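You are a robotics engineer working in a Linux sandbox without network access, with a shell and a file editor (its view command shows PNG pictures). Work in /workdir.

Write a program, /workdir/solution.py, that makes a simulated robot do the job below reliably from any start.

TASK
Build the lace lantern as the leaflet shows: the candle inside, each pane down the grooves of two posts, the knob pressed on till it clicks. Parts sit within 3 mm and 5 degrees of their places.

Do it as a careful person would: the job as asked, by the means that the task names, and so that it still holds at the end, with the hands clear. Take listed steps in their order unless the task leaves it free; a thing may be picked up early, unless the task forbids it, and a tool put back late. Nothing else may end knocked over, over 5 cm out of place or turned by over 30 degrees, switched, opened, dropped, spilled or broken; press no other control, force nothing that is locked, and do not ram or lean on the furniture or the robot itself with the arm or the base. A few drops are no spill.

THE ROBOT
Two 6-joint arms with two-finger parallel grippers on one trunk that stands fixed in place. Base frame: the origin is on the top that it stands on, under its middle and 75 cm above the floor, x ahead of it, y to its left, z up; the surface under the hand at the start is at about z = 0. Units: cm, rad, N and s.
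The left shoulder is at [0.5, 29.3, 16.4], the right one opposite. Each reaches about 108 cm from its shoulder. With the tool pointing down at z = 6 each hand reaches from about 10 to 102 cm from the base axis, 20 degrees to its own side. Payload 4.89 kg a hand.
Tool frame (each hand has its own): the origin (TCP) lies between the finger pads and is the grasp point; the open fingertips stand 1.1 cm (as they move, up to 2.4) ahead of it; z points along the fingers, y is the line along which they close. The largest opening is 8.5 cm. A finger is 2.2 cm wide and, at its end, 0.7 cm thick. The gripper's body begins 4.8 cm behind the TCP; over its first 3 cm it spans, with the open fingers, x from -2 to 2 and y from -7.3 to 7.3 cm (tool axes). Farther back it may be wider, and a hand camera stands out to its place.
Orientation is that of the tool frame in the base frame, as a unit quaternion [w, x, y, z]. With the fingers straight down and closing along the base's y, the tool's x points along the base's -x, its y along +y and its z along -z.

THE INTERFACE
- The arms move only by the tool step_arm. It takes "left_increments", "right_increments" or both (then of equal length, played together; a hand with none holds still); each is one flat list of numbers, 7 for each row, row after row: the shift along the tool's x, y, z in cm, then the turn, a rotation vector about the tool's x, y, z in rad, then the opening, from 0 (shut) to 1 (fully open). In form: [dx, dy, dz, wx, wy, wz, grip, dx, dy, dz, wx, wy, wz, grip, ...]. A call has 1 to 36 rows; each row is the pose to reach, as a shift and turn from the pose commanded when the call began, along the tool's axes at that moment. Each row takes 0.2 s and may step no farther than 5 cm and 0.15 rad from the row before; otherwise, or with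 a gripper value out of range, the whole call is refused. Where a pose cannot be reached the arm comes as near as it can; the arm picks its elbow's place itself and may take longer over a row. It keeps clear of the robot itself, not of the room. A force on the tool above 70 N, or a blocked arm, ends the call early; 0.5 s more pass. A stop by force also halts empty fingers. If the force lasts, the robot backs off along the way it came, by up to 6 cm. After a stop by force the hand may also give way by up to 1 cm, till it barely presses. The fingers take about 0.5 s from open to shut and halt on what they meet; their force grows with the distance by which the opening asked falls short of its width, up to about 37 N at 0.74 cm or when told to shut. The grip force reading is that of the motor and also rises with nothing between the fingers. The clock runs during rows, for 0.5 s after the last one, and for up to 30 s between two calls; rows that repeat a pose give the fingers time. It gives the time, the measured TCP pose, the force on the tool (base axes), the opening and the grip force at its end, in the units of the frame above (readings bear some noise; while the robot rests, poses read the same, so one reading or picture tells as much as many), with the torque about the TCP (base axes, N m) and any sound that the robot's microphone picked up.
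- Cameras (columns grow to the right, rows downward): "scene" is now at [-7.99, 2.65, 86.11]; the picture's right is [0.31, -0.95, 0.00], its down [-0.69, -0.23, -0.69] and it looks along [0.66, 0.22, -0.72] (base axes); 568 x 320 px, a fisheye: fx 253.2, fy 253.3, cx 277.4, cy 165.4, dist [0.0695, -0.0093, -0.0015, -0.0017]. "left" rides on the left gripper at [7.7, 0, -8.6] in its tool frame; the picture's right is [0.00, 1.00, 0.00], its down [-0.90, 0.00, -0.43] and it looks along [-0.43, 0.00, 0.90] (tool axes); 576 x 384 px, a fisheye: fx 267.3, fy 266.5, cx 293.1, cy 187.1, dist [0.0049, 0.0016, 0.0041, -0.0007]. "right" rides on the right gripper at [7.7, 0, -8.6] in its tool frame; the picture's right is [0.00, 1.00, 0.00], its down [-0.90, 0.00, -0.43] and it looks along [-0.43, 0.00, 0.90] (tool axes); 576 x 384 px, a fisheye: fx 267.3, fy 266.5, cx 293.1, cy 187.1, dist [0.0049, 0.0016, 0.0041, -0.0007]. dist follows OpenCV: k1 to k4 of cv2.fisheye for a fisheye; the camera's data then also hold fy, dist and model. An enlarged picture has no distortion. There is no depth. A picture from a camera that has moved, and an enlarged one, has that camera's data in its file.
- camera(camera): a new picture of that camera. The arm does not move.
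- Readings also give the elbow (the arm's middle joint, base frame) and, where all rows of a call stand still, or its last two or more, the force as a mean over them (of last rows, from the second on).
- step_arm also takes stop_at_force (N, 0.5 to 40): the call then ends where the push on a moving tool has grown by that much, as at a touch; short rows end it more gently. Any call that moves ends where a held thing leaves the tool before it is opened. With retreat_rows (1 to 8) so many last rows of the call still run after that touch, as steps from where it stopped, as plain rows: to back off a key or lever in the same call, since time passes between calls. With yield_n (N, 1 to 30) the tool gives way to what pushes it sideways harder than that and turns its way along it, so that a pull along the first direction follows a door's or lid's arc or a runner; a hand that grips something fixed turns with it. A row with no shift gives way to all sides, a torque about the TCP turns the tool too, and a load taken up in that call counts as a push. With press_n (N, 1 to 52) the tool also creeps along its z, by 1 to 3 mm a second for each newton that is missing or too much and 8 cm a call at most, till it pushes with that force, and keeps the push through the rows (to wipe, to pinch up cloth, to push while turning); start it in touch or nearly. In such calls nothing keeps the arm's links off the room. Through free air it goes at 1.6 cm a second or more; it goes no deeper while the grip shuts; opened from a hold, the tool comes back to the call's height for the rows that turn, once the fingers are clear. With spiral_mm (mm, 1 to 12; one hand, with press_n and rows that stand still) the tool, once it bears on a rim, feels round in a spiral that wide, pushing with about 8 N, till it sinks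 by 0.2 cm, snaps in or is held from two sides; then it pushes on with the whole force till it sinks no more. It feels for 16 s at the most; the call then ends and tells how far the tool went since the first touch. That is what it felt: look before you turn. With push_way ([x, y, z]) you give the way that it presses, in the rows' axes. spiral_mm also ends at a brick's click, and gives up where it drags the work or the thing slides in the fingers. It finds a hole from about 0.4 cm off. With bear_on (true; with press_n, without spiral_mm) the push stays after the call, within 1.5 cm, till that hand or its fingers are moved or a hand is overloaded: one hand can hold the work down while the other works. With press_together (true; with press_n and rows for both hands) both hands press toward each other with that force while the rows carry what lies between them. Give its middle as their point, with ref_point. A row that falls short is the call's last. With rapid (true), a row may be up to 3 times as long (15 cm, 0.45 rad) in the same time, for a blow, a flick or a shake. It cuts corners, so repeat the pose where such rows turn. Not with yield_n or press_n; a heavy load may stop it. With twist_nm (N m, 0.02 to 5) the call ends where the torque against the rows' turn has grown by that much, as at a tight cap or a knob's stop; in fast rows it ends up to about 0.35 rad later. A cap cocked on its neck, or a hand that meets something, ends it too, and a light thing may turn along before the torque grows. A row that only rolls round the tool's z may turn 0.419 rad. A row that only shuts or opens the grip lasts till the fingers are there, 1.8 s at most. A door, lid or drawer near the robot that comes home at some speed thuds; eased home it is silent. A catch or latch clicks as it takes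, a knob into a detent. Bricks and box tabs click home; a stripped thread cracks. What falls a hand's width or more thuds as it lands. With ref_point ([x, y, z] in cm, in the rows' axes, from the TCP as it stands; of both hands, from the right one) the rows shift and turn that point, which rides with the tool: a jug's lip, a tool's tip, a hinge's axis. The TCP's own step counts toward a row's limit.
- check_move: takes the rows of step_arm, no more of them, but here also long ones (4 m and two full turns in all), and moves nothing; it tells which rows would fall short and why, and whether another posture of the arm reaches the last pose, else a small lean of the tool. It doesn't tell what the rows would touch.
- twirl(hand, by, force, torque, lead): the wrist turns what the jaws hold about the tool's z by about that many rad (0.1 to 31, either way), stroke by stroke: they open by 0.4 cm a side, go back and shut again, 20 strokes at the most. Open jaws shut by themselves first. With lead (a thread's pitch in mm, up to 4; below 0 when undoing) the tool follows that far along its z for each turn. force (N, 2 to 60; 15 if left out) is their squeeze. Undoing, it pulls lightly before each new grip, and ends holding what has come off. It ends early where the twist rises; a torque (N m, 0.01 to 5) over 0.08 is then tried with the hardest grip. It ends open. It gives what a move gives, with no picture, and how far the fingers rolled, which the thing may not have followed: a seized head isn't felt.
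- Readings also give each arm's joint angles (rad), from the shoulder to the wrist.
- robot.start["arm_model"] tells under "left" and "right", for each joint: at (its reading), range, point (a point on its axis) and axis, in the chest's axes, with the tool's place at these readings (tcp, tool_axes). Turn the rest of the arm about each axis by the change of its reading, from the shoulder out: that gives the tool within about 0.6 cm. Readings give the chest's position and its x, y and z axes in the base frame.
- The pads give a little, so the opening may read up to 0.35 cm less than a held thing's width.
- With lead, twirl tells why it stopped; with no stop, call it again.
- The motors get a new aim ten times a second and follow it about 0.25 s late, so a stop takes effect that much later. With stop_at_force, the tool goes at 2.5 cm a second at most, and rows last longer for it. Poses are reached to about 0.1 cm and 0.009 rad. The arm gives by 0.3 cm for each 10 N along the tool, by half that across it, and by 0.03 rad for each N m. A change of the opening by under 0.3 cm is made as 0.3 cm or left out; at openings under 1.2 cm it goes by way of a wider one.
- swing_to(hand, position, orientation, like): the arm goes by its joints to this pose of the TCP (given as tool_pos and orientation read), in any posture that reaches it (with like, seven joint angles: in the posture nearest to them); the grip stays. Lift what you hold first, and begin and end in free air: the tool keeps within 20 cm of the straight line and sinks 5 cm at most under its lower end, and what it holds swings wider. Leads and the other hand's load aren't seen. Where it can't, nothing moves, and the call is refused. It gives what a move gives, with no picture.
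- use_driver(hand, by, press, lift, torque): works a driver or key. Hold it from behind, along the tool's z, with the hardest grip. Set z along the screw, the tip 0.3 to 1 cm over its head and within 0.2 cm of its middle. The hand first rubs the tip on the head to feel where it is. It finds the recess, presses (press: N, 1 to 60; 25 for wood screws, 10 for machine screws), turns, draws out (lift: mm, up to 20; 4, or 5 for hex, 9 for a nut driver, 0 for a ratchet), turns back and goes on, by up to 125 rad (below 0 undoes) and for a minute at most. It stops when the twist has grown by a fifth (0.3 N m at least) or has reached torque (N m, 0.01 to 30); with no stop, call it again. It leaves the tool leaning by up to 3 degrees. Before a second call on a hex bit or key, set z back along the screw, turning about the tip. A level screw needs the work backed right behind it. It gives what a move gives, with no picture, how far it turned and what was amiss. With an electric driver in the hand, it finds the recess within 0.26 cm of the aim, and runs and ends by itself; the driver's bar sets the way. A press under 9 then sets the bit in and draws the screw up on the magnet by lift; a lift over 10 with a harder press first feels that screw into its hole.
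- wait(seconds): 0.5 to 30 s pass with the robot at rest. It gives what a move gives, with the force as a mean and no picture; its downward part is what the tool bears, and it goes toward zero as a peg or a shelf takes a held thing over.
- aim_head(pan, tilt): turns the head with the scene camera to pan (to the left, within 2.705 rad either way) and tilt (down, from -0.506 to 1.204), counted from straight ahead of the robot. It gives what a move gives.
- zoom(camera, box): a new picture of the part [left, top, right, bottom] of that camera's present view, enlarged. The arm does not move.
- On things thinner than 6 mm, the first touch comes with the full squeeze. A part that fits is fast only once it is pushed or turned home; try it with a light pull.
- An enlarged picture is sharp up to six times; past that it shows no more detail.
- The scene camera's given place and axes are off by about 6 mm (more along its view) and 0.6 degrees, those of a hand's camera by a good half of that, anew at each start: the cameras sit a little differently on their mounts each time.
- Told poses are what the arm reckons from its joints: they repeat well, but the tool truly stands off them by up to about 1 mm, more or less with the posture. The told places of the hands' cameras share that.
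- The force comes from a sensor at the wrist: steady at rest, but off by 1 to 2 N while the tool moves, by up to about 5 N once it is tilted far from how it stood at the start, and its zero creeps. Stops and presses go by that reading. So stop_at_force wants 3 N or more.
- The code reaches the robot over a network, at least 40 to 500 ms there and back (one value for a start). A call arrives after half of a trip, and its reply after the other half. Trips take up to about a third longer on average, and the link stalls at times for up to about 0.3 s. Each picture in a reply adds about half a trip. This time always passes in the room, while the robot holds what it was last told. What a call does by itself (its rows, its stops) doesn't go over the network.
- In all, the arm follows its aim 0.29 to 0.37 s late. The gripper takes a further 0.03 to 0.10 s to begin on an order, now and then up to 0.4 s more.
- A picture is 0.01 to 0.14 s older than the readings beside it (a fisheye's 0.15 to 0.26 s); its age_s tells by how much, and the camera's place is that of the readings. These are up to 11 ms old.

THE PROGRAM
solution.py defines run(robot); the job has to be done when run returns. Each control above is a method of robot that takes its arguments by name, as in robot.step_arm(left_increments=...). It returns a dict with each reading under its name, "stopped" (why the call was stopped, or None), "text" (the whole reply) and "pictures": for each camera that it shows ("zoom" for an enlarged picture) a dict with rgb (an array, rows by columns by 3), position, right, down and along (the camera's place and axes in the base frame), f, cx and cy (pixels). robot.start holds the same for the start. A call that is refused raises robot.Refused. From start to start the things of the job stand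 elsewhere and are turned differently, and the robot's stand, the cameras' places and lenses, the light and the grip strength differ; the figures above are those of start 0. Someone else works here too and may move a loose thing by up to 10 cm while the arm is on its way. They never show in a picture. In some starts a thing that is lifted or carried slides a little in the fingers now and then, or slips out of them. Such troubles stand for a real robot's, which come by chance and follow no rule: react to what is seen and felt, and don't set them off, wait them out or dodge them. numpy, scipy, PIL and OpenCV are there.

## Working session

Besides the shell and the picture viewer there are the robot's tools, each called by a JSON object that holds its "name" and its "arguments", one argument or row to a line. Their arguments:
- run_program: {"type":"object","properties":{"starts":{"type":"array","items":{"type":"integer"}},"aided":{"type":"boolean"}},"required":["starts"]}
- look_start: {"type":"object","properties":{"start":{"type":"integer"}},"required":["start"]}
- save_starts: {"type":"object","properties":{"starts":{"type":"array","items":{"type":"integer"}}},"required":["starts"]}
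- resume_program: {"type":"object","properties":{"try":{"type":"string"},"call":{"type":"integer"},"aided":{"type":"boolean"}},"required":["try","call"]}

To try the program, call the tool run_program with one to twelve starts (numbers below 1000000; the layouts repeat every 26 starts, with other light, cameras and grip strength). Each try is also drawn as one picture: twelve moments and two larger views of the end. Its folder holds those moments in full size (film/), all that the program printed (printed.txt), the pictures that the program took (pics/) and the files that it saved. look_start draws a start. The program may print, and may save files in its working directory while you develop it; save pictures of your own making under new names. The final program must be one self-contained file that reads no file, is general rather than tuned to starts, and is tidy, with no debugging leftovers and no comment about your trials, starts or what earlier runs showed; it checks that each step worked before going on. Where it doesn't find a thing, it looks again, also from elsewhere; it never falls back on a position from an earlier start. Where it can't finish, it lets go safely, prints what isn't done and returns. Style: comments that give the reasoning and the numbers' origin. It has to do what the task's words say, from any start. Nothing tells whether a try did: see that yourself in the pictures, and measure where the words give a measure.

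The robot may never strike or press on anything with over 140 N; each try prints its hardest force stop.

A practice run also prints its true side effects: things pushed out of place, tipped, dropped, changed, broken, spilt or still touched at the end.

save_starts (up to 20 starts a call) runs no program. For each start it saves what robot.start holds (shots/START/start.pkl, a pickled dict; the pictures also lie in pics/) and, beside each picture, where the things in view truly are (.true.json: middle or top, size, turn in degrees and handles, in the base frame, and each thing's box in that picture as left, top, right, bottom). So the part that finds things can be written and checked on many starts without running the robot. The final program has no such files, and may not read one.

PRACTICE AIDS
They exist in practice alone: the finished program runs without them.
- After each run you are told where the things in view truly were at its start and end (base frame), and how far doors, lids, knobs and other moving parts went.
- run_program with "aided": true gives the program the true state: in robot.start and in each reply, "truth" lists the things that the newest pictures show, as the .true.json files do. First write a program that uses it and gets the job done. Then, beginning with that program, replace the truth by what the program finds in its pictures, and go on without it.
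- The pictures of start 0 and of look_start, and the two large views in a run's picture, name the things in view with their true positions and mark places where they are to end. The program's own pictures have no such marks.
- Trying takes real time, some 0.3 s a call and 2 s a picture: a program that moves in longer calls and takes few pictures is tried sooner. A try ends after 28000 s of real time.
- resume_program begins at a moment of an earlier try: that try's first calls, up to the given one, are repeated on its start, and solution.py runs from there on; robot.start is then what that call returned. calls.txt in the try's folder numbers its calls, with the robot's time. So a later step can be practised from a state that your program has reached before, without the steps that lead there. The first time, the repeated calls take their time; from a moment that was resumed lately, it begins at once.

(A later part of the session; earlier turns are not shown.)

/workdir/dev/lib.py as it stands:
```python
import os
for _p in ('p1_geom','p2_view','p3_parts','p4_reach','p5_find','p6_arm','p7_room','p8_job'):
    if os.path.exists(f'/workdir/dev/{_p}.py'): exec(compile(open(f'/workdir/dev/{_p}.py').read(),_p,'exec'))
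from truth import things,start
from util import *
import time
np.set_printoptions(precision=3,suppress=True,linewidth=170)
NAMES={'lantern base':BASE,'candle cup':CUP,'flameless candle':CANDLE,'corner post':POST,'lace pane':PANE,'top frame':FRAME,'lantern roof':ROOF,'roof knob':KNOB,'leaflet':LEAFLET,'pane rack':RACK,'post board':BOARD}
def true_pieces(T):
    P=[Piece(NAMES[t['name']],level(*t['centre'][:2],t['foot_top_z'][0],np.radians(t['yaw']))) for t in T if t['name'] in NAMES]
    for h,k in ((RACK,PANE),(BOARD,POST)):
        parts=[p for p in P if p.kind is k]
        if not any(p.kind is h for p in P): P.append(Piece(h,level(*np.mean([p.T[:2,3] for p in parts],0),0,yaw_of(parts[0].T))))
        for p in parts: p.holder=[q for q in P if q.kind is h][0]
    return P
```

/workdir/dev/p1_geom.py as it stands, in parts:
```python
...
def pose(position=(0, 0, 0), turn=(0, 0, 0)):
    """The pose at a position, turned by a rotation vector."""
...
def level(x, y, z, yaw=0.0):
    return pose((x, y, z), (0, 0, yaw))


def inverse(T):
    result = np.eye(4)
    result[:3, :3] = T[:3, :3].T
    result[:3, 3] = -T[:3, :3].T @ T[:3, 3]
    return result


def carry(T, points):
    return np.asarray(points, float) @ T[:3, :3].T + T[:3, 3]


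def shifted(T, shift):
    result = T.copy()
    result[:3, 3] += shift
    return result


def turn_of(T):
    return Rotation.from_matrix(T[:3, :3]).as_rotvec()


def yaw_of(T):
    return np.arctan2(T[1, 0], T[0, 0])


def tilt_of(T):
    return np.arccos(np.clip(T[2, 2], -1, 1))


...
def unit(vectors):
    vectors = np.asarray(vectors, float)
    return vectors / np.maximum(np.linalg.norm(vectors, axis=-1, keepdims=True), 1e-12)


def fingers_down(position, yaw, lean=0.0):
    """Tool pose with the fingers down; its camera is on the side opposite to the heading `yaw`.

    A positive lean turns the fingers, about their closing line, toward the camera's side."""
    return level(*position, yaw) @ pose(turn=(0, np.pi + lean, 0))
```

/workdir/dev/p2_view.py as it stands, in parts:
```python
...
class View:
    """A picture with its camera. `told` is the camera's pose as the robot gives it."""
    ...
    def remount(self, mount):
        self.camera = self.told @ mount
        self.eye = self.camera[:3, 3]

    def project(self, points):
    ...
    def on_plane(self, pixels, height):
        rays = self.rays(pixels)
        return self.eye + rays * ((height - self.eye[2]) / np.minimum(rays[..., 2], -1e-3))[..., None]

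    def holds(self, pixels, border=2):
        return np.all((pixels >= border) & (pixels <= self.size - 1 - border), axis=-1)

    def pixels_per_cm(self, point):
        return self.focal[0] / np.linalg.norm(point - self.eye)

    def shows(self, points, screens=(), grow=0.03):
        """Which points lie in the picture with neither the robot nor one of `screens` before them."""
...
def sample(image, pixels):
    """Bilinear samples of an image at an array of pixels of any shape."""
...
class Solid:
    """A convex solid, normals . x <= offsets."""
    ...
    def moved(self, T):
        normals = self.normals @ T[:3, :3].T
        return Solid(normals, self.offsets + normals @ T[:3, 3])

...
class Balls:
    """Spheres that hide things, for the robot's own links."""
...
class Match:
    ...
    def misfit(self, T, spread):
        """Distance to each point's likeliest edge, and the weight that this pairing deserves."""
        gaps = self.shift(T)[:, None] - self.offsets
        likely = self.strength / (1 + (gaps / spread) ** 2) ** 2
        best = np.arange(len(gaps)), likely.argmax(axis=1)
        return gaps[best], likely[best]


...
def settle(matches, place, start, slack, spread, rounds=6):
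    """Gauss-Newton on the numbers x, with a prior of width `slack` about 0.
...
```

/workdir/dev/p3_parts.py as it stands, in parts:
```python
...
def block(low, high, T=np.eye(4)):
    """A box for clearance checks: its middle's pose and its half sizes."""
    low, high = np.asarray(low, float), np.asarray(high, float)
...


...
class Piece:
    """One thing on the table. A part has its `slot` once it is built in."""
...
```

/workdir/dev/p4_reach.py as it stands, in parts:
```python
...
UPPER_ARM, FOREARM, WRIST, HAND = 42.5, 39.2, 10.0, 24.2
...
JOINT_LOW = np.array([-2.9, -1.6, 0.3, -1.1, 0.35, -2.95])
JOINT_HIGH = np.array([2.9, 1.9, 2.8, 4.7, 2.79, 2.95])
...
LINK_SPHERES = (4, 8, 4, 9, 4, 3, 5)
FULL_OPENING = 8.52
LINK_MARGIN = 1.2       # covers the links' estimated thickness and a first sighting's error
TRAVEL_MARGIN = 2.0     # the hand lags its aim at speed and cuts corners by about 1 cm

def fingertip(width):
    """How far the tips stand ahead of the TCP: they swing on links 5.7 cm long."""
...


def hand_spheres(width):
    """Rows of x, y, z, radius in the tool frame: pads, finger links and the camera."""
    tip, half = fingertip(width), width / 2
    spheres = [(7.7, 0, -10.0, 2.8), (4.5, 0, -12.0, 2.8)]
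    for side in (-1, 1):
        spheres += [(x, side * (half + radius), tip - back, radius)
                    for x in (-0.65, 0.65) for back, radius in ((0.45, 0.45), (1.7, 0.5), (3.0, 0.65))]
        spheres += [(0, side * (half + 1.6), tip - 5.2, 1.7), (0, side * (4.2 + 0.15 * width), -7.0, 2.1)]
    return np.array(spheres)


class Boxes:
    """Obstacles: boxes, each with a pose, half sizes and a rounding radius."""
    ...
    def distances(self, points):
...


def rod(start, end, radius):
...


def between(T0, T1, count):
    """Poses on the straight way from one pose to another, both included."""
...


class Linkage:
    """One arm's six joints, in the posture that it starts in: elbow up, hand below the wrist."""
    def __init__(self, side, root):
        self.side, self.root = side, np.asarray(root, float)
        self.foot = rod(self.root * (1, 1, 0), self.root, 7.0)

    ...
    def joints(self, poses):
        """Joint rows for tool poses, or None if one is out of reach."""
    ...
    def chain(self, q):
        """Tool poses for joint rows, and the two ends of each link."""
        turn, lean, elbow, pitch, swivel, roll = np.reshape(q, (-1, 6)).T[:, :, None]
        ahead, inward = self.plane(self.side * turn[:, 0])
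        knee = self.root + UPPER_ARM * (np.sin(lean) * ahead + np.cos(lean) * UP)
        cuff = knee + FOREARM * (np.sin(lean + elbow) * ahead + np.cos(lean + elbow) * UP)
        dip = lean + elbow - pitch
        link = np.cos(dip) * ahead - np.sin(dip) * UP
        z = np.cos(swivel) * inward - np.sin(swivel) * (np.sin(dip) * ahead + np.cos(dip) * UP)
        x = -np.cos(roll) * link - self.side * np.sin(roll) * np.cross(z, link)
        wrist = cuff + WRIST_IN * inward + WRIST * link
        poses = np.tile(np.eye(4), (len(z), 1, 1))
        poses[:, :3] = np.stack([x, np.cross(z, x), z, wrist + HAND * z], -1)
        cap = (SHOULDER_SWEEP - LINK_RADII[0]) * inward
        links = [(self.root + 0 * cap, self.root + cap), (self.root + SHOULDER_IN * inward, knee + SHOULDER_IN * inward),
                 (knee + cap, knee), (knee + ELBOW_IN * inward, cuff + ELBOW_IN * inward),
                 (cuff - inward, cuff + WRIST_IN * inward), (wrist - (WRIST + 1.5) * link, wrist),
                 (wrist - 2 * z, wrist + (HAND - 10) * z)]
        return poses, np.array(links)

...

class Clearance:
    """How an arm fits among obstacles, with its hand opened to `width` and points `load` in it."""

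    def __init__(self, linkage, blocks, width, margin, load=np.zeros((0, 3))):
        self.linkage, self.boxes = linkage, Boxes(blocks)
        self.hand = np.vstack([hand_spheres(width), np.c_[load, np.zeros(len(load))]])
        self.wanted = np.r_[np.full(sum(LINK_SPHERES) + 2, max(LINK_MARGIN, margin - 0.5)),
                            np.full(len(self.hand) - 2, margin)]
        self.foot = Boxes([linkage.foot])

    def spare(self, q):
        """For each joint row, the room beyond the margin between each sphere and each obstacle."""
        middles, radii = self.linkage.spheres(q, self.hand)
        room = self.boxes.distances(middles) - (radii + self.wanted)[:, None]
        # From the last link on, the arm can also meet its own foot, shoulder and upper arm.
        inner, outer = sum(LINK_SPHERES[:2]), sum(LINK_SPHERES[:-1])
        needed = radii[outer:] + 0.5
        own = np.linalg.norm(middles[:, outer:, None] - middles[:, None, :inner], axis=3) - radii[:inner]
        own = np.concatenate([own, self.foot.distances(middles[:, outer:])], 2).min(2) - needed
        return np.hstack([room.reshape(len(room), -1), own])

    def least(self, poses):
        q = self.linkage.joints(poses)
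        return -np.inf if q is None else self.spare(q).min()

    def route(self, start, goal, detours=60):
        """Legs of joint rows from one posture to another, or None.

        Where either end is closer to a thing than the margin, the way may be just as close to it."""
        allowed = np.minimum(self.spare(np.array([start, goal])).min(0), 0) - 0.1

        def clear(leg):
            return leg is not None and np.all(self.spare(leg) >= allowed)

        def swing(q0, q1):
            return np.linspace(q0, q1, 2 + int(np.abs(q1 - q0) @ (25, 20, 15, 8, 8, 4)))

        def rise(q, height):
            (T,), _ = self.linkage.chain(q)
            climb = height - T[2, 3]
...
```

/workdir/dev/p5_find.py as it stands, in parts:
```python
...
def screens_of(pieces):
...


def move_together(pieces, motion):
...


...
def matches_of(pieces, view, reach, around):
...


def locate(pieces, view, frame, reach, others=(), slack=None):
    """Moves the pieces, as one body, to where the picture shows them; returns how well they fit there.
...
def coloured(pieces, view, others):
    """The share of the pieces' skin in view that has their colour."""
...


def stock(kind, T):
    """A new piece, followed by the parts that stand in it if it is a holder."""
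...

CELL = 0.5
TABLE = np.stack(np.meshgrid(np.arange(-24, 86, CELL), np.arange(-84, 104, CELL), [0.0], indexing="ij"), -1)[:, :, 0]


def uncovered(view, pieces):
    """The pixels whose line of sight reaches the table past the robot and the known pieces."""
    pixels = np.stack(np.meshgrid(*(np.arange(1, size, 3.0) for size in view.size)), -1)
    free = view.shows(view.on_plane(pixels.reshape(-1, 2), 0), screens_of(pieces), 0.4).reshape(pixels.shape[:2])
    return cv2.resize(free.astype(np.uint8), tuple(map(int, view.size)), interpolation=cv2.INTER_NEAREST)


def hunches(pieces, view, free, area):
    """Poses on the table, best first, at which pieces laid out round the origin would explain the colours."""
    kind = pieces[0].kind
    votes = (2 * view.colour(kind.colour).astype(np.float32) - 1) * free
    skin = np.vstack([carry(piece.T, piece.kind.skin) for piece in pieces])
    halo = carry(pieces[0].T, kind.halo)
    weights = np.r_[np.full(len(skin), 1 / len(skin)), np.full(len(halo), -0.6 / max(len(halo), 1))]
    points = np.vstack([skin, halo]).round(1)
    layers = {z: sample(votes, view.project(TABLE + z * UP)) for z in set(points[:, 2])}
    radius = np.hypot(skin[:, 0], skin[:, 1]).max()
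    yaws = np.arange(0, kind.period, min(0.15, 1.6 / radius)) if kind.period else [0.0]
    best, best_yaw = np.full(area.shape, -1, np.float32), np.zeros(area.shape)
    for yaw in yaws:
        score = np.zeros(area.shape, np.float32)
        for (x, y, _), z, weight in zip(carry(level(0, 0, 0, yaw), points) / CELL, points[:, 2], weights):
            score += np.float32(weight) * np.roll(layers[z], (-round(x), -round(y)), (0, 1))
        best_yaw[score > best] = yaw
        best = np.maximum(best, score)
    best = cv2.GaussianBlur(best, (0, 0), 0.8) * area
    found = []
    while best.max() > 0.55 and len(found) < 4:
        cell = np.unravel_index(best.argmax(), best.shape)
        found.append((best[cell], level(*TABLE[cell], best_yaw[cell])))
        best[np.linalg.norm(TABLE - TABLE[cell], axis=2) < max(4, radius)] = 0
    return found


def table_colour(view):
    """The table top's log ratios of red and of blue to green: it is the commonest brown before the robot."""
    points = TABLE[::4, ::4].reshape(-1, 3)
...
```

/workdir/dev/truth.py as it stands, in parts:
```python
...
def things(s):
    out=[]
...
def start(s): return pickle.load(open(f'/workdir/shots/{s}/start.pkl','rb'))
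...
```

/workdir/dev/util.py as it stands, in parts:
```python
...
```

View /workdir/pics/m1.png

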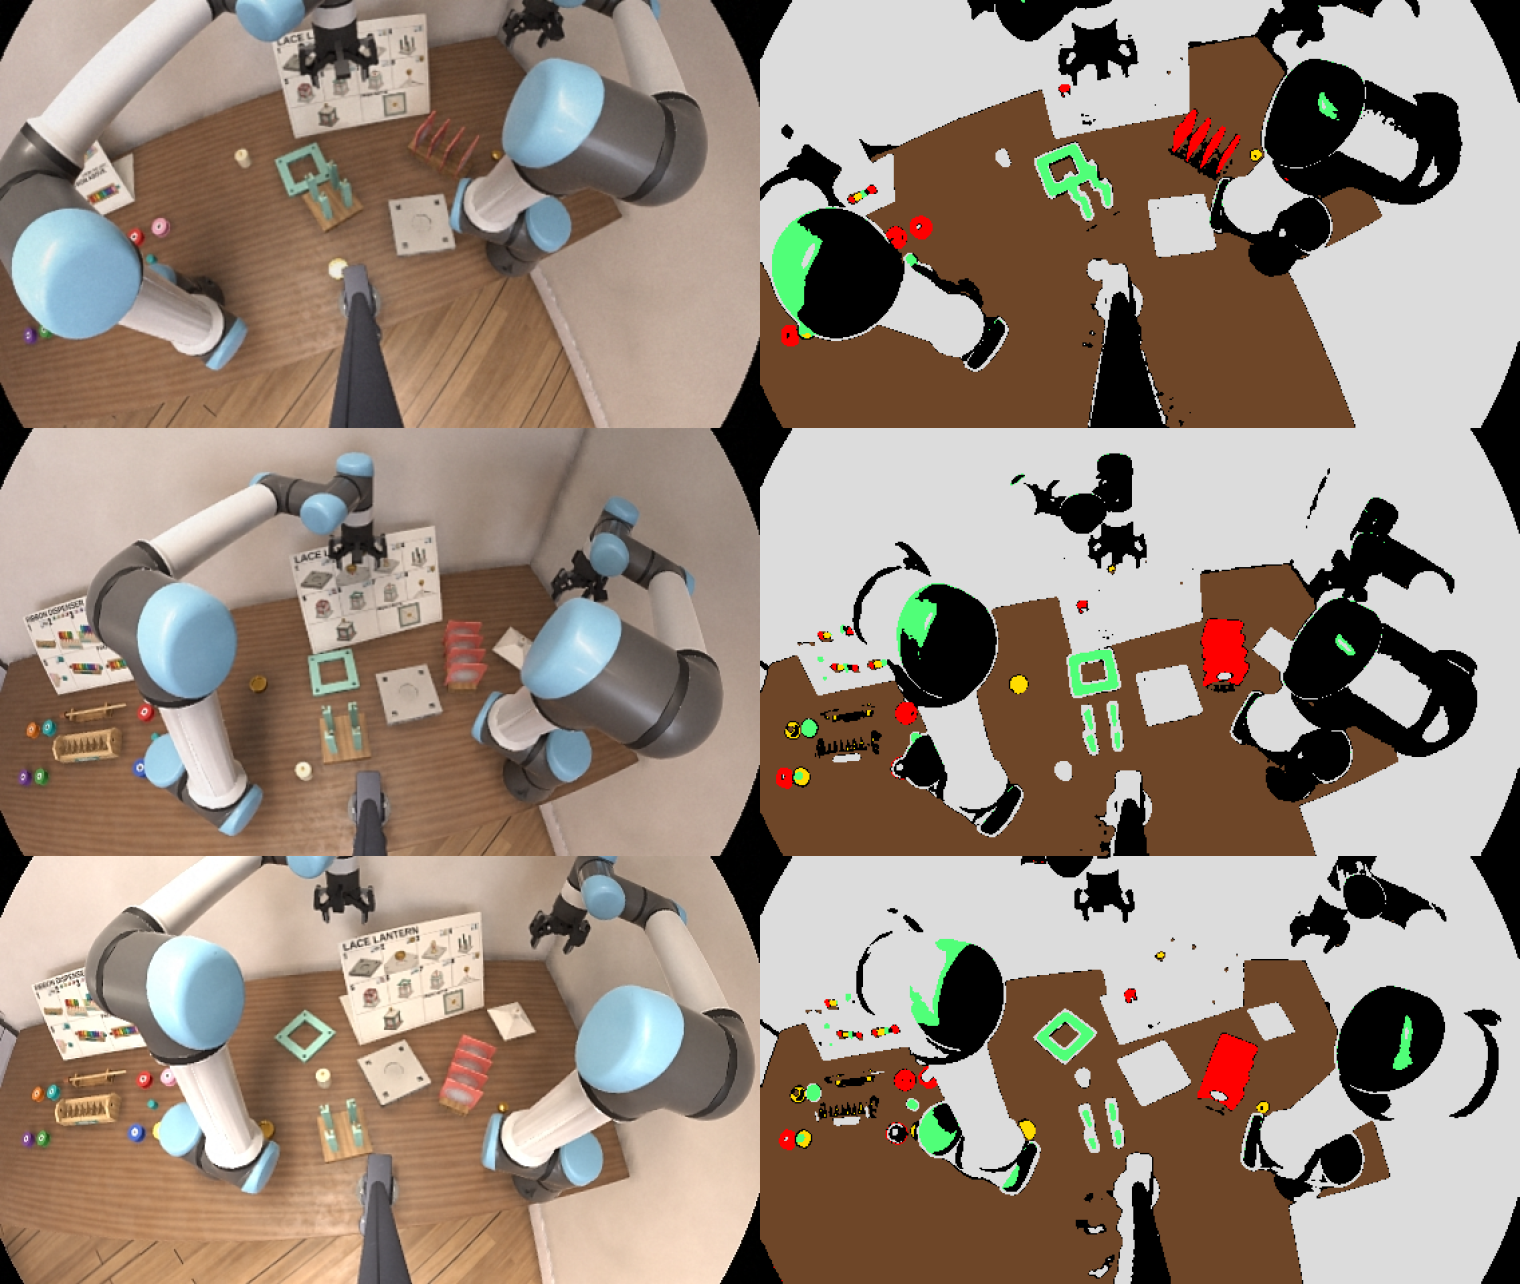

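```bash
cd /workdir/dev; python3 - <<'EOF'
s=open('p4_reach.py').read()
s=s.replace("(wrist - (WRIST + 1.5) * link, wrist),\n                 (wrist - 2 * z,","(wrist - (WRIST + 2.5) * link, wrist),\n                 (wrist - 3 * z,")
s=s.replace("self.foot = rod(self.root * (1, 1, 0), self.root, 7.0)","self.foot = rod(self.root * (1, 1, 0), self.root + UP, 7.0)")
s=s.replace('''def hand_spheres(width):
    """Rows of x, y, z, radius in the tool frame: pads, finger links and the camera."""
    tip, half = fingertip(width), width / 2
    spheres = [(7.7, 0, -10.0, 2.8), (4.5, 0, -12.0, 2.8)]
    for side in (-1, 1):
''','''def hand_spheres(*widths):
    """Rows of x, y, z, radius in the tool frame: the camera, then pads and finger links at these openings."""
    spheres = [(7.7, 0, -10.0, 2.8), (4.5, 0, -12.0, 2.8)]
    for width, side in itertools.product(widths, (-1, 1)):
        tip, half = fingertip(width), width / 2
''')
a=s.index('class Clearance:'); b=s.index('    def route(')
s=s[:a]+'''class Clearance:
    """How an arm fits among obstacles, with its hand opened to `widths` and the points `load` in it."""

    def __init__(self, linkage, blocks, widths, margin, load=np.zeros((0, 3))):
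        self.linkage, self.boxes, self.foot = linkage, Boxes(blocks), Boxes([linkage.foot])
        self.hand = np.vstack([hand_spheres(*widths), np.c_[load, np.zeros(len(load))]])
        self.bulky = sum(LINK_SPHERES) + 2                          # links and camera, before the fingers
        self.wanted = np.r_[np.full(self.bulky, max(LINK_MARGIN, margin - 0.5)), np.full(len(self.hand) - 2, margin)]

    def spare(self, q):
        """For each joint row, the room beyond the margin between each sphere and each obstacle."""
        middles, radii = self.linkage.spheres(q, self.hand)
        room = self.boxes.distances(middles) - (radii + self.wanted)[:, None]
        # From the last link on, the arm can also meet its own foot, shoulder and upper arm.
        inner, outer = sum(LINK_SPHERES[:2]), sum(LINK_SPHERES[:-1])
        own = np.linalg.norm(middles[:, outer:, None] - middles[:, None, :inner], axis=3) - radii[:inner]
        own = np.concatenate([own, self.foot.distances(middles[:, outer:])], 2).min(2) - radii[outer:] - SELF_MARGIN
        return np.dstack([room, np.pad(own, ((0, 0), (outer, 0)), constant_values=99)])

    def rating(self, poses):
        """What it costs to work at these poses, and their joint rows: tight spots and joints near their ends count."""
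        q = self.linkage.joints(poses)
        if q is None:
            return np.inf, None
        spare = self.spare(q).min(axis=(0, 2))
        room = spare[:self.bulky].min()
        if spare[self.bulky:].min() < 0 or room < -0.6:
            return np.inf, None
        strain = np.maximum(0.3 - np.minimum(q - JOINT_LOW, JOINT_HIGH - q).min(0), 0).sum()
        return max(2 - room, 0) ** 2 + 6 * strain, q

'''+s[b:]
s=s.replace("TRAVEL_MARGIN = 2.0 ","SELF_MARGIN = 1.0\nTRAVEL_MARGIN = 2.0 ")
open('p4_reach.py','w').write(s)

s=open('p5_find.py').read()
a=s.index('CELL = 0.5')
s=s[:a]+'''CELL = 0.5
TABLE = np.stack(np.meshgrid(np.arange(-24, 100, CELL), np.arange(-90, 104, CELL), [0.0], indexing="ij"), -1)[:, :, 0]


def uncovered(view, pieces):
    """The pixels whose line of sight reaches the table past the robot and the known pieces."""
    pixels = np.stack(np.meshgrid(*(np.arange(1, size, 3.0) for size in view.size)), -1)
    free = view.shows(view.on_plane(pixels.reshape(-1, 2), 0), screens_of(pieces), 0.4).reshape(pixels.shape[:2])
    free = cv2.resize(free.astype(np.float32), tuple(map(int, view.size)), interpolation=cv2.INTER_NEAREST)
    return np.pad(free[1:-1, 1:-1], 1)


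def hunches(pieces, view, free, area):
    """Poses on the table, best first, at which the first of a group of pieces would explain the colours:
    its own colour on its skin (up to 1 point) and bare wood round it (up to 0.6)."""
    kind, origin = pieces[0].kind, inverse(pieces[0].T)
    skin = np.vstack([carry(origin @ piece.T, piece.kind.skin) for piece in pieces if piece.kind.colour == kind.colour])
    terms = []
    for points, colour, weight in ((skin, kind.colour, 1.0), (kind.halo, "wood", 0.6)):
        votes = (2 * view.colour(colour) - 1).astype(np.float32) * free
        heights = points[:, 2].round(1)
        layers = {z: sample(votes, view.project(TABLE + z * UP)) * np.float32(weight / len(points)) for z in set(heights)}
        terms += [(point / CELL, layers[z]) for point, z in zip(points, heights)]
    radius = np.hypot(skin[:, 0], skin[:, 1]).max()
    period = kind.period if len(pieces) == 1 + len(kind.holds[1]) else 2 * np.pi
    best, best_yaw = np.full(area.shape, -1, np.float32), np.zeros(area.shape)
    for yaw in np.arange(0, period, min(0.12, 1.6 / radius)) if period else [0.0]:
        turn = level(0, 0, 0, yaw)[:2, :3]
        score = sum(np.roll(layer, -np.rint(turn @ point).astype(int), (0, 1)) for point, layer in terms)
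        best_yaw[score > best] = yaw
        best = np.maximum(best, score)
    best = cv2.GaussianBlur(best, (0, 0), 0.8) * area
    found = []
    while best.max() > 0.6 and len(found) < 3:
        cell = np.unravel_index(best.argmax(), best.shape)
        found.append(level(*TABLE[cell], best_yaw[cell]))
        best[np.linalg.norm(TABLE - TABLE[cell], axis=2) < max(4, radius)] = 0
    return found


def table_colour(view):
    """The table top's log ratios of red and of blue to green: it is the commonest brown before the robot."""
    points = TABLE[::4, ::4].reshape(-1, 3)
    points = points[np.linalg.norm(points - (30, 0, 0), axis=1) < 70]
    log = np.log(sample(view.smooth, view.project(points[view.shows(points)])) + 4)
    ratios = log[:, [0, 2]] - log[:, [1]]
    brown = np.all(np.abs(ratios - (0.32, -0.29)) < 0.14, axis=1)
    return np.median(ratios[brown], axis=0) if brown.sum() > 20 else np.array([0.3, -0.27])


def table_corner(wood):
    """The pose of the table's far right corner, where the walls meet: x points ahead along the right
    wall. It is the corner that takes in the most cells seen as wood (above 0) and the fewest seen as
    something else; those count less, as things on the table aren't wood either."""
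    points, votes = TABLE[::2, ::2].reshape(-1, 3), np.clip(wood[::2, ::2].ravel(), -0.15, 1)
    best = -np.inf, None
    for yaw in np.radians(np.arange(-40, 41)):
        local = points @ level(0, 0, 0, yaw)[:3, :3]
        total = np.histogram2d(local[:, 0], -local[:, 1], np.arange(-160, 161), weights=votes)[0].cumsum(0).cumsum(1)
        ahead, right = np.unravel_index(total.argmax(), total.shape)
        if total.max() > best[0]:
            best = total.max(), level(0, 0, 0, yaw) @ pose((ahead - 159, 159 - right, 0))
    return best[1]
'''
open('p5_find.py','w').write(s)
EOF
cat > p6_arm.py <<'EOF'


# --------------------------------------------------------------------------
# The robot: arms and cameras
# --------------------------------------------------------------------------

class Trouble(Exception):
    """A step didn't go as planned; the robot looks again and has another go."""


class Stuck(Exception):
    """The job can't go on."""


# The camera mast between the arms: foot, bracket and leaning pole.
MAST = [rod(np.zeros(3), 6 * UP, 4.6), block((-10, -2.8, 6), (7.4, 2.8, 11.5)),
        rod(np.array([0.0, 0, 11]), np.array([-10.0, 0, 83]), 4.5)]


class Arm:
    def __init__(self, robot, name):
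        self.robot, self.name = robot, name
        root = np.add(robot.start["chest position"], robot.start["arm_model"][name]["point"][0])
        self.linkage = Linkage(1 if name == "right" else -1, root)
        self.note(robot.start)
        self.opening = self.width           # the opening asked of the fingers
        self.load, self.hold = None, None   # the piece in the hand and its pose in the tool frame
        self.partner = None

    def note(self, reply):
        w, x, y, z = reply[self.name + "_orientation"]
        self.T = pose(reply[self.name + "_tool_pos"], Rotation.from_quat([x, y, z, w]).as_rotvec())
        self.q = np.delete(reply[self.name + "_joint angles"], 2)
        self.width = reply[self.name + "_width"]
        self.force = np.array(reply[self.name + "_contact_force"])
        self.reply = reply

    def rows(self, poses):
        grip = min(self.opening / FULL_OPENING, 1.0)
        steps = [inverse(self.T) @ T for T in poses]
        return {self.name + "_increments": [float(v) for T in steps for v in (*T[:3, 3], *turn_of(T), grip)]}

    def play(self, poses, **options):
        """Runs one row for each pose. Returns why the robot stopped short, if it did."""
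        poses = list(poses)
        while poses:
            # A call takes 36 rows, and its turns have to stay under half a turn.
            turned = np.cumsum([0] + [np.linalg.norm(turn_of(inverse(a) @ b)) for a, b in zip(poses, poses[1:36])])
            count = int(np.sum(turned < 2.8))
            self.note(self.robot.step_arm(**self.rows(poses[:count]), **options))
            if self.load:
                self.load.T = self.T @ self.hold
            if self.reply["stopped"]:
                return self.reply["stopped"]
            poses = poses[count:]
        return None

    def follow(self, legs):
        """Travels along legs of joint rows, easing into and out of each."""
        pace, poses = 3.5 if self.load else 4.5, []
        for leg in legs:
            way = self.linkage.chain(leg)[0]
            effort = np.cumsum([0] + [max(np.linalg.norm(b[:3, 3] - a[:3, 3]) / pace,
                                          np.linalg.norm(turn_of(inverse(a) @ b)) / 0.135) for a, b in zip(way, way[1:])])
            if effort[-1] > 0.01:
                count = int(np.ceil(effort[-1])) + 2
                speed = np.minimum(np.minimum(np.arange(count, 0, -1), np.arange(count) + 1) / 3, 1)
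                marks = np.cumsum(speed) / speed.sum() * effort[-1]
                poses += list(self.linkage.chain(np.column_stack([np.interp(marks, effort, j) for j in leg.T]))[0])
        if not poses:
            return
        if not self.can(poses[::-1 - len(poses) // 36][::-1]):
            raise Trouble(f"the {self.name} arm can't take that way")
        self.expect(self.play(poses), poses[-1])

    def can(self, poses):
        """Whether the controller, which also keeps the robot clear of itself, would follow these poses."""
        rows = self.rows(poses)
        turns = np.reshape(rows[self.name + "_increments"], (-1, 7))[:, 3:6]
        jumps = np.flatnonzero(np.linalg.norm(np.diff(turns, axis=0), axis=1) > 3)
        rows = self.rows(poses[:jumps[0] + 1]) if len(jumps) else rows
        return "fall short" not in self.robot.check_move(**rows)["text"]

    def expect(self, stopped, T):
        if stopped or np.linalg.norm(self.T[:3, 3] - T[:3, 3]) > 1.5:
            raise Trouble(f"the {self.name} arm stopped short ({stopped})")

    def line(self, T, pace):
        rows = max(np.linalg.norm(T[:3, 3] - self.T[:3, 3]) / pace, np.linalg.norm(turn_of(inverse(self.T) @ T)) / 0.08)
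        return between(self.T, T, 2 + int(rows))[1:]

    def go(self, T, pace=2.0):
        """A straight move, at `pace` cm a row."""
        self.expect(self.play(self.line(T, pace)), T)

    def trim(self, T):
        """Goes to a pose and takes out the 1 mm and 0.009 rad that a single move may leave."""
        for _ in range(4):
            off = inverse(self.T) @ T
            if np.linalg.norm(off[:3, 3]) < 0.03 and np.linalg.norm(turn_of(off)) < 0.003:
                break
            self.go(T, 1.0)

    def feel(self, T, force, pace):
        """A straight move that ends at a touch. Returns whether it did."""
        stopped = self.play(self.line(T, pace), stop_at_force=force)
        if stopped and self.load and self.width < self.held_width / 2:
            raise Trouble(f"the {self.load.kind.name} left the fingers")
        return bool(stopped)

    def grip(self, opening):
        self.opening = opening
        self.play([self.T])

    def screens(self):
        """The arm as it hides things from another camera."""
        middles, radii = self.linkage.spheres(self.q, hand_spheres(self.width))
        feet = [self.linkage.root * (1, 1, share) for share in (0, 0.3, 0.6, 1.1)]
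        return Balls(np.vstack([middles[0], feet]), np.r_[radii + 0.5, np.full(4, 7.4)])

    def own_screens(self):
        """The arm as it hides things from its own camera: its inner links, and each finger's pad and links."""
        balls, tip, half = self.screens(), fingertip(self.width), self.width / 2
        inner = np.r_[:sum(LINK_SPHERES[:3]), -4:0]
        screens = [Balls(balls.middles[inner], balls.radii[inner])]
        for T in (self.T, self.T @ pose(turn=(0, 0, np.pi))):
            screens += [Solid.box((-1.15, half + 0.03, tip - 3.9), (1.15, half + 1.1, tip + 0.05)).moved(T),
                        Solid.box((-2.0, half + 0.3, -9), (2.0, 7.5, tip - 3.6)).moved(T)]
        return screens


class Camera:
    """The head's camera, or that of `arm`."""

    def __init__(self, robot, name, arms, arm=None):
        self.robot, self.name, self.arms, self.arm = robot, name, arms, arm
        self.mount, self.calibrated = np.eye(4), False      # how it truly sits, from how it is told to
        self.table = None
        self.wide = self.dress(robot.start["pictures"][name])
        self.in_tool = inverse(arm.T) @ self.wide.told if arm else None
        self.table = table_colour(self.wide)

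    def dress(self, picture):
        view = View(picture, self.mount)
        view.table = self.table
        view.screens = [arm.screens() for arm in self.arms if arm is not self.arm]
        view.screens += self.arm.own_screens() if self.arm else []
        view.screens += [Balls(np.linspace((0, 0, 0), (-8, 0, 66), 16), np.full(16, 4.6)),
                         Solid.box((-10, -2.8, 6), (7.4, 2.8, 11.5))]
        return view

    def picture(self):
        self.wide = self.dress(self.robot.camera(camera=self.name)["pictures"][self.name])
        return self.wide

    def lens(self, T):
        """The wide view's geometry with the tool at T."""
        self.wide.told = T @ self.in_tool
        self.wide.remount(self.mount)
        return self.wide

    def enlarge(self, points, margin):
        """An enlarged picture of these points, with `margin` cm around them."""
        wide = self.lens(self.arm.T) if self.arm else self.wide
        pixels = wide.project(points)
        edge = margin * wide.pixels_per_cm(points.mean(0)) + 6
        middle = np.clip((pixels.min(0) + pixels.max(0)) / 2, 48, wide.size - 48)
        # Under 96 px, a box is enlarged beyond the six times that add detail.
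        half = np.clip((pixels.max(0) - pixels.min(0)) / 2 + edge, 48, 230)
        box = np.r_[np.maximum(middle - half, 0), np.minimum(middle + half, wide.size)]
        return self.dress(self.robot.zoom(camera=self.name, box=[int(v) for v in box])["pictures"]["zoom"])
EOF
cat > p7_room.py <<'EOF'


# --------------------------------------------------------------------------
# The room: what stands where, how to find it, and how to get about
# --------------------------------------------------------------------------

def points_of(pieces):
    return np.vstack([piece.points() for piece in pieces])


class Room:
    def __init__(self, robot):
        self.robot = robot
        self.arms = [Arm(robot, "left"), Arm(robot, "right")]
        for arm, partner in zip(self.arms, self.arms[::-1]):
            arm.partner, arm.camera = partner, Camera(robot, arm.name, self.arms, arm)
        self.head = Camera(robot, "scene", self.arms)
        self.pieces = []
        # Large things come first: once found, they rule out false hunches for the small ones.
        self.missing = [stock(kind, np.eye(4)) for kind in (LEAFLET, BASE, FRAME, RACK, BOARD, ROOF, CANDLE, CUP, KNOB)]
        self.wood = np.zeros(TABLE.shape[:2], np.float32)
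        self.seen = np.zeros(TABLE.shape[:2], bool)
        self.corner = None
        self.chance = np.random.default_rng(0)

    def all(self, kind):
        return [piece for piece in self.pieces if piece.kind is kind]

    def others(self, pieces):
        return [piece for piece in self.pieces if piece not in pieces]

    def lantern(self):
        return self.all(BASE) + [piece for piece in self.pieces if piece.slot is not None]

    def group(self, piece):
        """What moves along if the piece is moved: its holder and the parts still in that."""
        if piece.holder is None:
            return self.lantern() if piece.kind is BASE else [piece]
        return [piece.holder] + [other for other in self.pieces if other.holder is piece.holder]

    def area(self):
        """The table's cells that lie inside the walls and within the arms' reach."""
        local = carry(inverse(self.corner), TABLE)
        return (local[..., 0] < 0) & (local[..., 1] > 0) & (np.linalg.norm(TABLE - (20, 0, 0), axis=2) < 72)

    # ---- looking for things

    def survey(self):
        # This tilt takes in the table from the arms' feet to the top of the leaflet.
        self.robot.aim_head(pan=0.0, tilt=1.1)
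        self.scan(self.head)
        self.search()

    def scan(self, camera):
        """Looks for all that is missing in one wide picture, and checks each hunch in an enlarged one."""
        view = camera.picture()
        pixels = view.project(TABLE)
        free = uncovered(view, self.pieces)
        self.wood += sample((2 * view.colour("wood") - 1).astype(np.float32) * free, pixels) * (TABLE[..., 0] > 0)
        self.corner = table_corner(self.wood)
        for group in list(self.missing):
            for T in hunches(group, view, free, self.area()):
                move_together(group, T @ inverse(group[0].T))
                close = camera.enlarge(points_of(group), 2.5)
                reach = 4 if group[0].kind is LEAFLET else 2
                fit = locate(group, close, group[0].T, (reach, reach, 0, 0, 0, 0.2 if group[0].kind.period else 0),
                             self.pieces, (0, 0, 0.1, 0, 0, 0))
                if self.convincing(group, close, fit):
                    self.pieces += group
                    self.missing.remove(group)
                    free = uncovered(view, self.pieces)
                    break
        # A cell counts as seen when a thing on it, some 4 cm across, would have shown.
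        self.seen |= cv2.erode(sample(uncovered(view, self.all(LEAFLET)), pixels), np.ones((9, 9))) > 0.5

    def convincing(self, group, view, fit):
        return fit > 0.45 and coloured(group, view, self.others(group)) > 0.5

    def search(self):
        """Looks from new places with the hands' cameras until nothing is missing."""
        for look in range(14):
            if not self.missing:
                return
            if look in (5, 10):
                self.seen[:] = False        # a glint may have disguised it: look at everything from other sides
            for arm, legs in self.vantages():
                try:
                    arm.follow(legs)
                except Trouble:
                    continue
                self.scan(arm.camera)
                break
            if self.missing and look % 2:
                self.scan(self.head)
        if self.missing:
            raise Stuck("can't find the " + " or the ".join(group[0].kind.name for group in self.missing))

    def vantages(self):
        """Arms and their ways to postures that show much of the table not yet seen, best first."""
        cells = TABLE[::6, ::6][(self.area() & ~self.seen)[::6, ::6]]
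        middle = np.mean([piece.T[:3, 3] for piece in self.pieces] or [(30, 0, 0)], 0)
        worth = np.exp(-np.linalg.norm(cells - middle, axis=1) / 20)
        # The shoulders sweep low enough to hit posts and panes, so they hardly turn till those are found.
        turn = 1.3 if self.all(BOARD) and self.all(RACK) else 0.02
        options = []
        for arm in self.arms:
            clearance, home = self.clearance(arm), arm.q
            allowed = np.minimum(clearance.spare(home), 0)
            for _ in range(150):
                lean, dip, swivel = self.chance.uniform((-0.7, -0.5, 1.1), (0.6, 0.5, 2.0))
                elbow = self.chance.uniform(1.1, 1.9) - lean
                q = np.array([home[0] + self.chance.uniform(-turn, turn), lean, elbow, lean + elbow - dip, swivel,
                              self.chance.uniform(-2.8, 2.8)])
                (T,), _ = arm.linkage.chain(q)
                # Above the leaflet's height the hand is also clear of what isn't known yet.
                if T[2, 3] < 31 or np.any(q > JOINT_HIGH) or np.any(clearance.spare(q) < allowed - 0.1):
                    continue
                lens = arm.camera.lens(T)
                balls, radii = arm.linkage.spheres(q, hand_spheres(arm.width)[2:])
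                apart = np.r_[:sum(LINK_SPHERES[:4]), sum(LINK_SPHERES):len(radii)]
                lens.screens = [Balls(balls[0, apart], radii[apart] + 1), arm.partner.screens()]
                shown = lens.shows(cells, screens_of(self.all(LEAFLET))) & (unit(lens.eye - cells)[:, 2] > 0.6)
                options.append((worth[shown].sum() / (1 + 0.08 * np.abs(q - home).sum()), arm, clearance, q))
        for _, arm, clearance, q in sorted(options, key=lambda option: -option[0])[:25]:
            legs = clearance.route(arm.q, q, 10)
            if legs:
                yield arm, legs

    def refind(self, group, arm):
        """Finds pieces that aren't where they were thought to be, beginning with the camera at hand."""
        self.pieces = self.others(group)
        self.missing.append(group)
        self.seen[:] = False
        self.scan(arm.camera)
        if self.missing:
            self.scan(self.head)
        self.search()

    # ---- getting about

    def obstacles(self, arm, without=(), partner=True):
        walls = [block((0, -50, -5), (50, 250, 150), self.corner), block((-250, -50, -5), (50, 0, 150), self.corner)]
        blocks = [block((-100, -150, -10), (150, 150, 0)), *walls, *MAST, arm.partner.linkage.foot]
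        blocks += [b for piece in self.pieces if piece not in without and piece is not arm.load for b in piece.blocks()]
        return blocks + (arm.partner.linkage.blocks(arm.partner.q) if partner else [])

    def clearance(self, arm, extra=()):
        """For travel as things stand."""
        load = carry(arm.hold, arm.load.kind.points) if arm.load else np.zeros((0, 3))
        widths = [arm.width] if arm.load else [arm.width, arm.opening]
        return Clearance(arm.linkage, self.obstacles(arm) + list(extra), widths, TRAVEL_MARGIN, load)

    def travel(self, arm, T):
        goal = arm.linkage.joints(T)
        if goal is None:
            raise Trouble(f"the {arm.name} arm doesn't reach")
        legs = self.clearance(arm).route(arm.q, goal[0])
        if legs is None:
            # Perhaps it is the other arm that bars the way.
            alone = self.clearance(arm)
            alone.boxes = Boxes(self.obstacles(arm, partner=False))
            legs = alone.route(arm.q, goal[0])
            if legs is None:
                raise Trouble(f"the {arm.name} arm has no clear way")
            self.make_way(arm.partner, np.vstack(legs))
        arm.follow(legs)

    def make_way(self, arm, path, extra=()):
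        """Moves an idle arm off the joint rows `path` that its partner is to take, and off the boxes `extra`."""
        middles, radii = arm.partner.linkage.spheres(path[::1 + len(path) // 150], hand_spheres(FULL_OPENING))

        def gap(q):
            return (Boxes(arm.linkage.blocks(q)).distances(middles).min(axis=(0, 2)) - radii).min()

        parked = self.clearance(arm, extra)
        if gap(arm.q) > 4 and not (extra and parked.spare(arm.q)[..., -1 - len(extra):-1].min() < 0):
            return
        options = []
        for heading, lean, bend in itertools.product(np.arange(-1.6, 2.85, 0.2), (-0.75, -0.45, -0.1, 0.25), (1.2, 1.5, 1.8)):
            for roll in (arm.q[5], 0.0):
                q = np.array([heading, lean, bend - lean, bend, np.pi / 2, roll])
                if arm.linkage.chain(q)[0][0, 2, 3] > 29 and parked.spare(q).min() > 0:
                    options.append((4 * max(9 - gap(q), 0) + np.abs(q - arm.q) @ (3, 2, 2, 0, 0, 0.5), gap(q), q))
                    break
        for _, room, q in sorted(options, key=lambda option: option[0])[:30]:
            legs = self.clearance(arm).route(arm.q, q, 20) if room > 2 else None
            if legs:
                return arm.follow(legs)
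        raise Trouble(f"the {arm.name} arm can't make way")

    def calibrate(self, arm, pieces):
        """Finds how a hand's camera truly sits (it is told within 5 mm) from pictures of still pieces.

        Turning the hand shows the camera's sideways error, and raising it shows its tilt."""
        camera, middle, top = arm.camera, pieces[0].T[:3, 3], points_of(pieces)[:, 2].max()
        clearance = Clearance(arm.linkage, self.obstacles(arm, partner=False), [arm.width], TRAVEL_MARGIN)

        def stations(height):
            poses = [fingers_down((*middle[:2], height), yaw) for yaw in np.arange(0, 2 * np.pi, np.pi / 8)]
            rated = [(clearance.rating(T), T) for T in poses]
            return sorted([(q[0], T) for (cost, q), T in rated if cost < 5], key=lambda station: station[0][5])

        low = next((found for height in (17, 21, 25, 29) for found in [stations(max(height, top + 9))] if len(found) > 4), [])
        if not low:
            raise Trouble(f"the {arm.name} arm can't look round the {pieces[0].kind.name}")
        # Three turns of the hand that span at most two thirds of a circle, from the nearer end.
        spare = max(len(low) - 11, 0) // 2
        chosen = [low[index] for index in (spare, len(low) // 2, -1 - spare)]
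        chosen.sort(key=lambda station: abs(station[0][5] - chosen[0 if arm.q[5] < 0 else 2][0][5]), reverse=False) if False else None
        chosen = chosen if arm.q[5] < chosen[1][0][5] else chosen[::-1]
        chosen += sorted(stations(chosen[0][1][2, 3] + 13), key=lambda station: abs(station[0][5] - chosen[2][0][5]))[:1]
        self.make_way(arm.partner, np.array([q for q, _ in chosen]))

        views, matches, owners = [], [], []
        for _, T in chosen:
            self.travel(arm, T)
            view = camera.enlarge(points_of(pieces), 2.5)
            reach = (2.5, 2.5, 0, 0, 0, 0.08 if pieces[0].kind.period else 0)
            fit = locate(pieces, view, pieces[0].T, reach, self.others(pieces), (0, 0, 0.6, 0.01, 0.01, 0))
            if not self.convincing(pieces, view, fit):
                self.refind(pieces, arm)
                raise Trouble(f"the {pieces[0].kind.name} has been moved")
            views.append(view)
            matches += matches_of(pieces, view, 3, screens_of(self.others(pieces)))
            owners += pieces
            self.lay_flat(pieces)
        frame, first = pieces[0].T, [piece.T for piece in pieces]

        def place(x):
            for view in views:
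                view.remount(pose(x[:3], x[3:6]))
            for piece, T in zip(pieces, first):
                piece.T = frame @ pose(x[6:9], x[9:]) @ inverse(frame) @ T
            return [piece.T for piece in owners]

        x = np.zeros(12)
        for spread in (40, 12, 4, 1.5, 0.7):
            x, _ = settle(matches, place, x, [0.3] * 3 + [0.006] * 3 + [1, 1, 0.01, 0.002, 0.002, reach[5]], spread, 4)
        self.lay_flat(pieces)
        if min(match.misfit(piece.T, 2.0)[1].mean() for match, piece in zip(matches, owners) if piece is pieces[0]) < 0.35:
            raise Trouble(f"the {pieces[0].kind.name} moved between two pictures")
        camera.mount, camera.calibrated = pose(x[:3], x[3:6]), True

    @staticmethod
    def lay_flat(pieces):
        """Sets a group back onto the table top, which a fit in one picture lets it leave a little."""
        T = pieces[0].T
        move_together(pieces, level(*T[:2, 3], 0, yaw_of(T)) @ inverse(T))
EOF
sed -i '/if False else None/d' p7_room.py
cat > p8_job.py <<'EOF'


# --------------------------------------------------------------------------
# The job
# --------------------------------------------------------------------------

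class Step:
    """One picture of the leaflet: how its parts are taken and where they go.

    pinch: the point between the pads, in the part's frame; bite: how far the fingertips reach past it;
    width: the part's width there; gap: the fingers' room on each side when open;
    rise: the lift that frees it from its store; hover: the height over its seat at which it is lined up;
    seats: for each slot, the poses in the base's frame that count as the same."""

    def __init__(self, kind, pinches, bite, width, gap, rise, hover, seats):
        self.kind, self.width, self.rise, self.hover, self.seats = kind, width, rise, hover, seats
        self.opening = min(width + 2 * gap, FULL_OPENING)
        self.reach = fingertip(width) - bite
        self.grasps = [(lean, pinch @ fingers_down((0, 0, 0), 0, lean) @ pose((0, 0, -self.reach)))
                       for pinch in pinches for lean in (0, -0.25, 0.25, -0.5, 0.5, -0.8, 0.8)]
        # Drawn back by this much, the fingertips are 1.5 cm over the part's top.
        self.back = kind.height - pinches[0][2, 3] + bite + 1.5


def turns(count, T=np.eye(4)):
    return [level(0, 0, 0, 2 * np.pi * index / count) @ T for index in range(count)]


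CUP_SEAT = 1.65
CANDLE_SEAT = 1.95
STEPS = [
    Step(CUP, turns(12, pose((0, 0, 1.35))), 0.55, 4.8, 1.2, 3.0, 1.5, [turns(12, pose((0, 0, CUP_SEAT)))]),
    Step(CANDLE, turns(12, pose((0, 0, 3.4))), 1.2, 3.8, 1.2, 3.0, 2.3, [turns(12, pose((0, 0, CANDLE_SEAT)))]),
    Step(POST, turns(4, pose((0, 0, 11.8))), 1.8, 1.8, 0.9, 4.0, 2.5,
         [[T] for T in turns(4, pose((-PITCH, -PITCH, 0.7)))]),
    Step(PANE, turns(2, pose((0, 0, 10.3))), 1.8, 0.3, 0.95, 5.0, 13.7,
         [[T, T @ level(0, 0, 0, np.pi)] for T in turns(4, pose((0, -PITCH, BASE_TOP)))]),
    Step(FRAME, [T @ flip for T in turns(4, pose((0, PITCH, 0.72))) for flip in turns(2)], 0.5, 2.6, 1.1, 3.0, 2.2,
         [turns(4, pose((0, 0, POST_TOP)))]),
    Step(ROOF, turns(8, pose((0, 0, 5.2))), 0.8, 2.6, 1.2, 3.0, 2.0, [turns(4, pose((0, 0, 14.5)))]),
    Step(KNOB, turns(12, pose((0, 0, 2.0))), 1.2, 2.75, 1.2, 3.0, 2.0, [turns(12, pose((0, 0, 20.5)))]),
]
FAR = 7.0       # the first look at a part is from this much farther back, to take in its surroundings
ABOVE = 2.5     # and the first look at the lantern from this much above the hover


class Plan:
    def __init__(self, step, arm, piece, grasp, slot, seat, path):
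        self.step, self.arm, self.piece, self.grasp = step, arm, piece, grasp
        self.slot, self.seat, self.path = slot, seat, path


class Job:
    def __init__(self, robot):
        self.room = Room(robot)
        self.builders, self.last_arm = self.room.arms, None

    # ---- planning

    def loose(self, step):
        return [piece for piece in self.room.all(step.kind) if piece.slot is None]

    def free_seats(self, step):
        taken, base = {piece.slot for piece in self.room.all(step.kind)}, self.room.all(BASE)[0]
        return [(slot, base.T @ T) for slot, poses in enumerate(step.seats) if slot not in taken for T in poses]

    def plans(self, step, arms, seats, hover, extra=()):
        """Ways to take one of the step's parts to one of the seats, the easiest first."""
        options = []
        for arm in arms:
            for piece in self.loose(step):
                blocks = self.room.obstacles(arm, [piece], partner=False)
                at_seat = Clearance(arm.linkage, blocks, [step.width, step.opening], 0.08)
                at_store = Clearance(arm.linkage, blocks + list(extra), [step.width, step.opening], 0.08)
                rated = {}
                for lean, grasp in step.grasps:
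                    T = piece.T @ grasp
                    cost, pick = at_store.rating([T @ pose((0, 0, -step.back - FAR)), T @ pose((0, 0, -step.back)),
                                                  T, shifted(T, step.rise * UP)])
                    for slot, seat in seats if pick is not None else []:
                        T = seat @ grasp
                        key = tuple(np.rint(100 * T).ravel())
                        if key not in rated:
                            rated[key] = at_seat.rating([shifted(T, z * UP) for z in (hover + ABOVE, hover / 2, 0)])
                        put_cost, put = rated[key]
                        if put is not None:
                            # Leaning hands hold less surely; turning the wrist and changing arms take time.
                            effort = abs(put[0, 5] - pick[0, 5]) + np.abs(pick[0] - arm.q) @ (1, 1, 1, 0, 0, 1)
                            total = cost + put_cost + 16 * abs(lean) + 0.3 * effort + 2 * (arm is not self.last_arm)
                            options.append((total, arm, piece, grasp, slot, seat, blocks, pick, put))
        options.sort(key=lambda option: option[0])
        for _, arm, piece, grasp, slot, seat, blocks, pick, put in options[:40]:
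            load = carry(inverse(grasp), piece.kind.points)
            legs = Clearance(arm.linkage, blocks, [step.width], TRAVEL_MARGIN, load).route(pick[-1], put[0], 15)
            if legs:
                yield Plan(step, arm, piece, grasp, slot, seat, np.vstack([pick, *legs, put]))

    def plan(self, step, arms):
        return next(self.plans(step, arms, self.free_seats(step), step.hover), None)

    def rehearse(self):
        """Plans the whole build. Returns the plans, and the steps for which there is none."""
        before = [(piece, piece.T, piece.slot) for piece in self.room.pieces]
        plans, awkward = [], []
        for step in STEPS:
            for _ in self.loose(step):
                plan = self.plan(step, self.builders)
                (plans if plan else awkward).append(plan or step)
                piece = plan.piece if plan else self.loose(step)[0]
                piece.slot, piece.T = (plan.slot, plan.seat) if plan else self.free_seats(step)[0]
        for piece, T, slot in before:
            piece.T, piece.slot = T, slot
        return plans, awkward

    def finished_lantern(self):
        T = self.room.all(BASE)[0].T
        return [block((-6.5, -6.5, 0), (6.5, 6.5, 16.5), T), block((-3, -3, 0), (3, 3, 24), T)]

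    def relay_plan(self, step):
        """A plan that sets a part down on bare table where a building arm can take it upright."""
        room, piece = self.room, self.loose(step)[0]
        home, radius = piece.T, np.linalg.norm(piece.kind.points[:, :2], axis=1).max()
        bare = cv2.blur((room.wood > 0).astype(np.float32), (int(2 * (radius + 1) / CELL),) * 2) > 0.93
        spots = TABLE[::5, ::5][(bare & room.area())[::5, ::5]]
        fixtures = [b for other in room.others([piece]) for b in other.blocks()] + MAST[:2]
        gaps = Boxes(fixtures + [arm.linkage.foot for arm in room.arms]).distances(spots + 2 * UP).min(1) - radius
        costs = 3 * np.maximum(6 - gaps, 0) + 0.2 * np.linalg.norm(spots - (home + room.all(BASE)[0].T)[:3, 3] / 2, axis=1)
        for spot in spots[np.argsort(costs)][np.sort(costs) < costs.min() + 14][:40]:
            piece.T = level(*spot, yaw_of(home))
            onward = next(self.plans(step, self.builders, self.free_seats(step), step.hover, self.finished_lantern()), None)
            piece.T = home
            if onward and tilt_of(onward.grasp) > np.pi - 0.1:
                seats = [(None, level(*spot, yaw_of(home)) @ T) for T in turns(12)]
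                plan = next(self.plans(step, room.arms, seats, 1.5), None)
                if plan:
                    return plan
        return None
EOF
cat > t_plan.py <<'EOF'
exec(open('/workdir/dev/lib.py').read())
import sys
class Fake:
    def __init__(s,n): s.start=start(n)
def setup(s):
    J=Job(Fake(s)); R=J.room; R.pieces=true_pieces(things(s)); R.missing=[]
    if not R.all(CANDLE): R.pieces.append(Piece(CANDLE,level(12,28,0)))
    v=R.head.wide; free=uncovered(v,R.pieces)
    R.wood+=sample((2*v.colour('wood')-1).astype(np.float32)*free,v.project(TABLE))*(TABLE[...,0]>0); R.corner=table_corner(R.wood)
    return J,R
if __name__=='__main__':
  for s in (list(map(int,sys.argv[1:])) or range(26)):
    t=time.time(); J,R=setup(s); b=R.all(BASE)[0]
    J.builders=[a for a in R.arms if np.linalg.norm((b.T[:3,3]-a.linkage.root)[:2])>32]
    plans,awk=J.rehearse()
    out=f'{s} {R.corner[:2,3].round()} {np.degrees(yaw_of(R.corner)):.0f} '+''.join(a.name[0] for a in J.builders)+' '+' '.join(p.step.kind.name[:2]+p.arm.name[0].upper()+(f'{np.pi-tilt_of(p.grasp):.2f}' if tilt_of(p.grasp)<3.1 else '') for p in plans)
    for st in awk:
        p=J.relay_plan(st) if st.kind not in (POST,PANE) else None
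        out+=f' | {st.kind.name} {J.loose(st)[0].T[:2,3]} -> '+(f'{p.arm.name} {p.seat[:2,3]} lean {np.pi-tilt_of(p.grasp):.2f}' if p else 'NONE')
        if p: p.piece.T=p.seat
    print(out,f'{time.time()-t:.0f}s',flush=True)
EOF
python3 t_plan.py
```

```text
Traceback (most recent call last):
  File "/workdir/dev/t_plan.py", line 13, in <module>
    t=time.time(); J,R=setup(s); b=R.all(BASE)[0]
                       ~~~~~^^^
  File "/workdir/dev/t_plan.py", line 9, in setup
    R.wood+=sample((2*v.colour('wood')-1).astype(np.float32)*free,v.project(TABLE))*(TABLE[...,0]>0); R.corner=table_corner(R.wood)
                      ~~~~~~~~^^^^^^^^
  File "p2_view", line 72, in colour
TypeError: 'NoneType' object is not subscriptable
```

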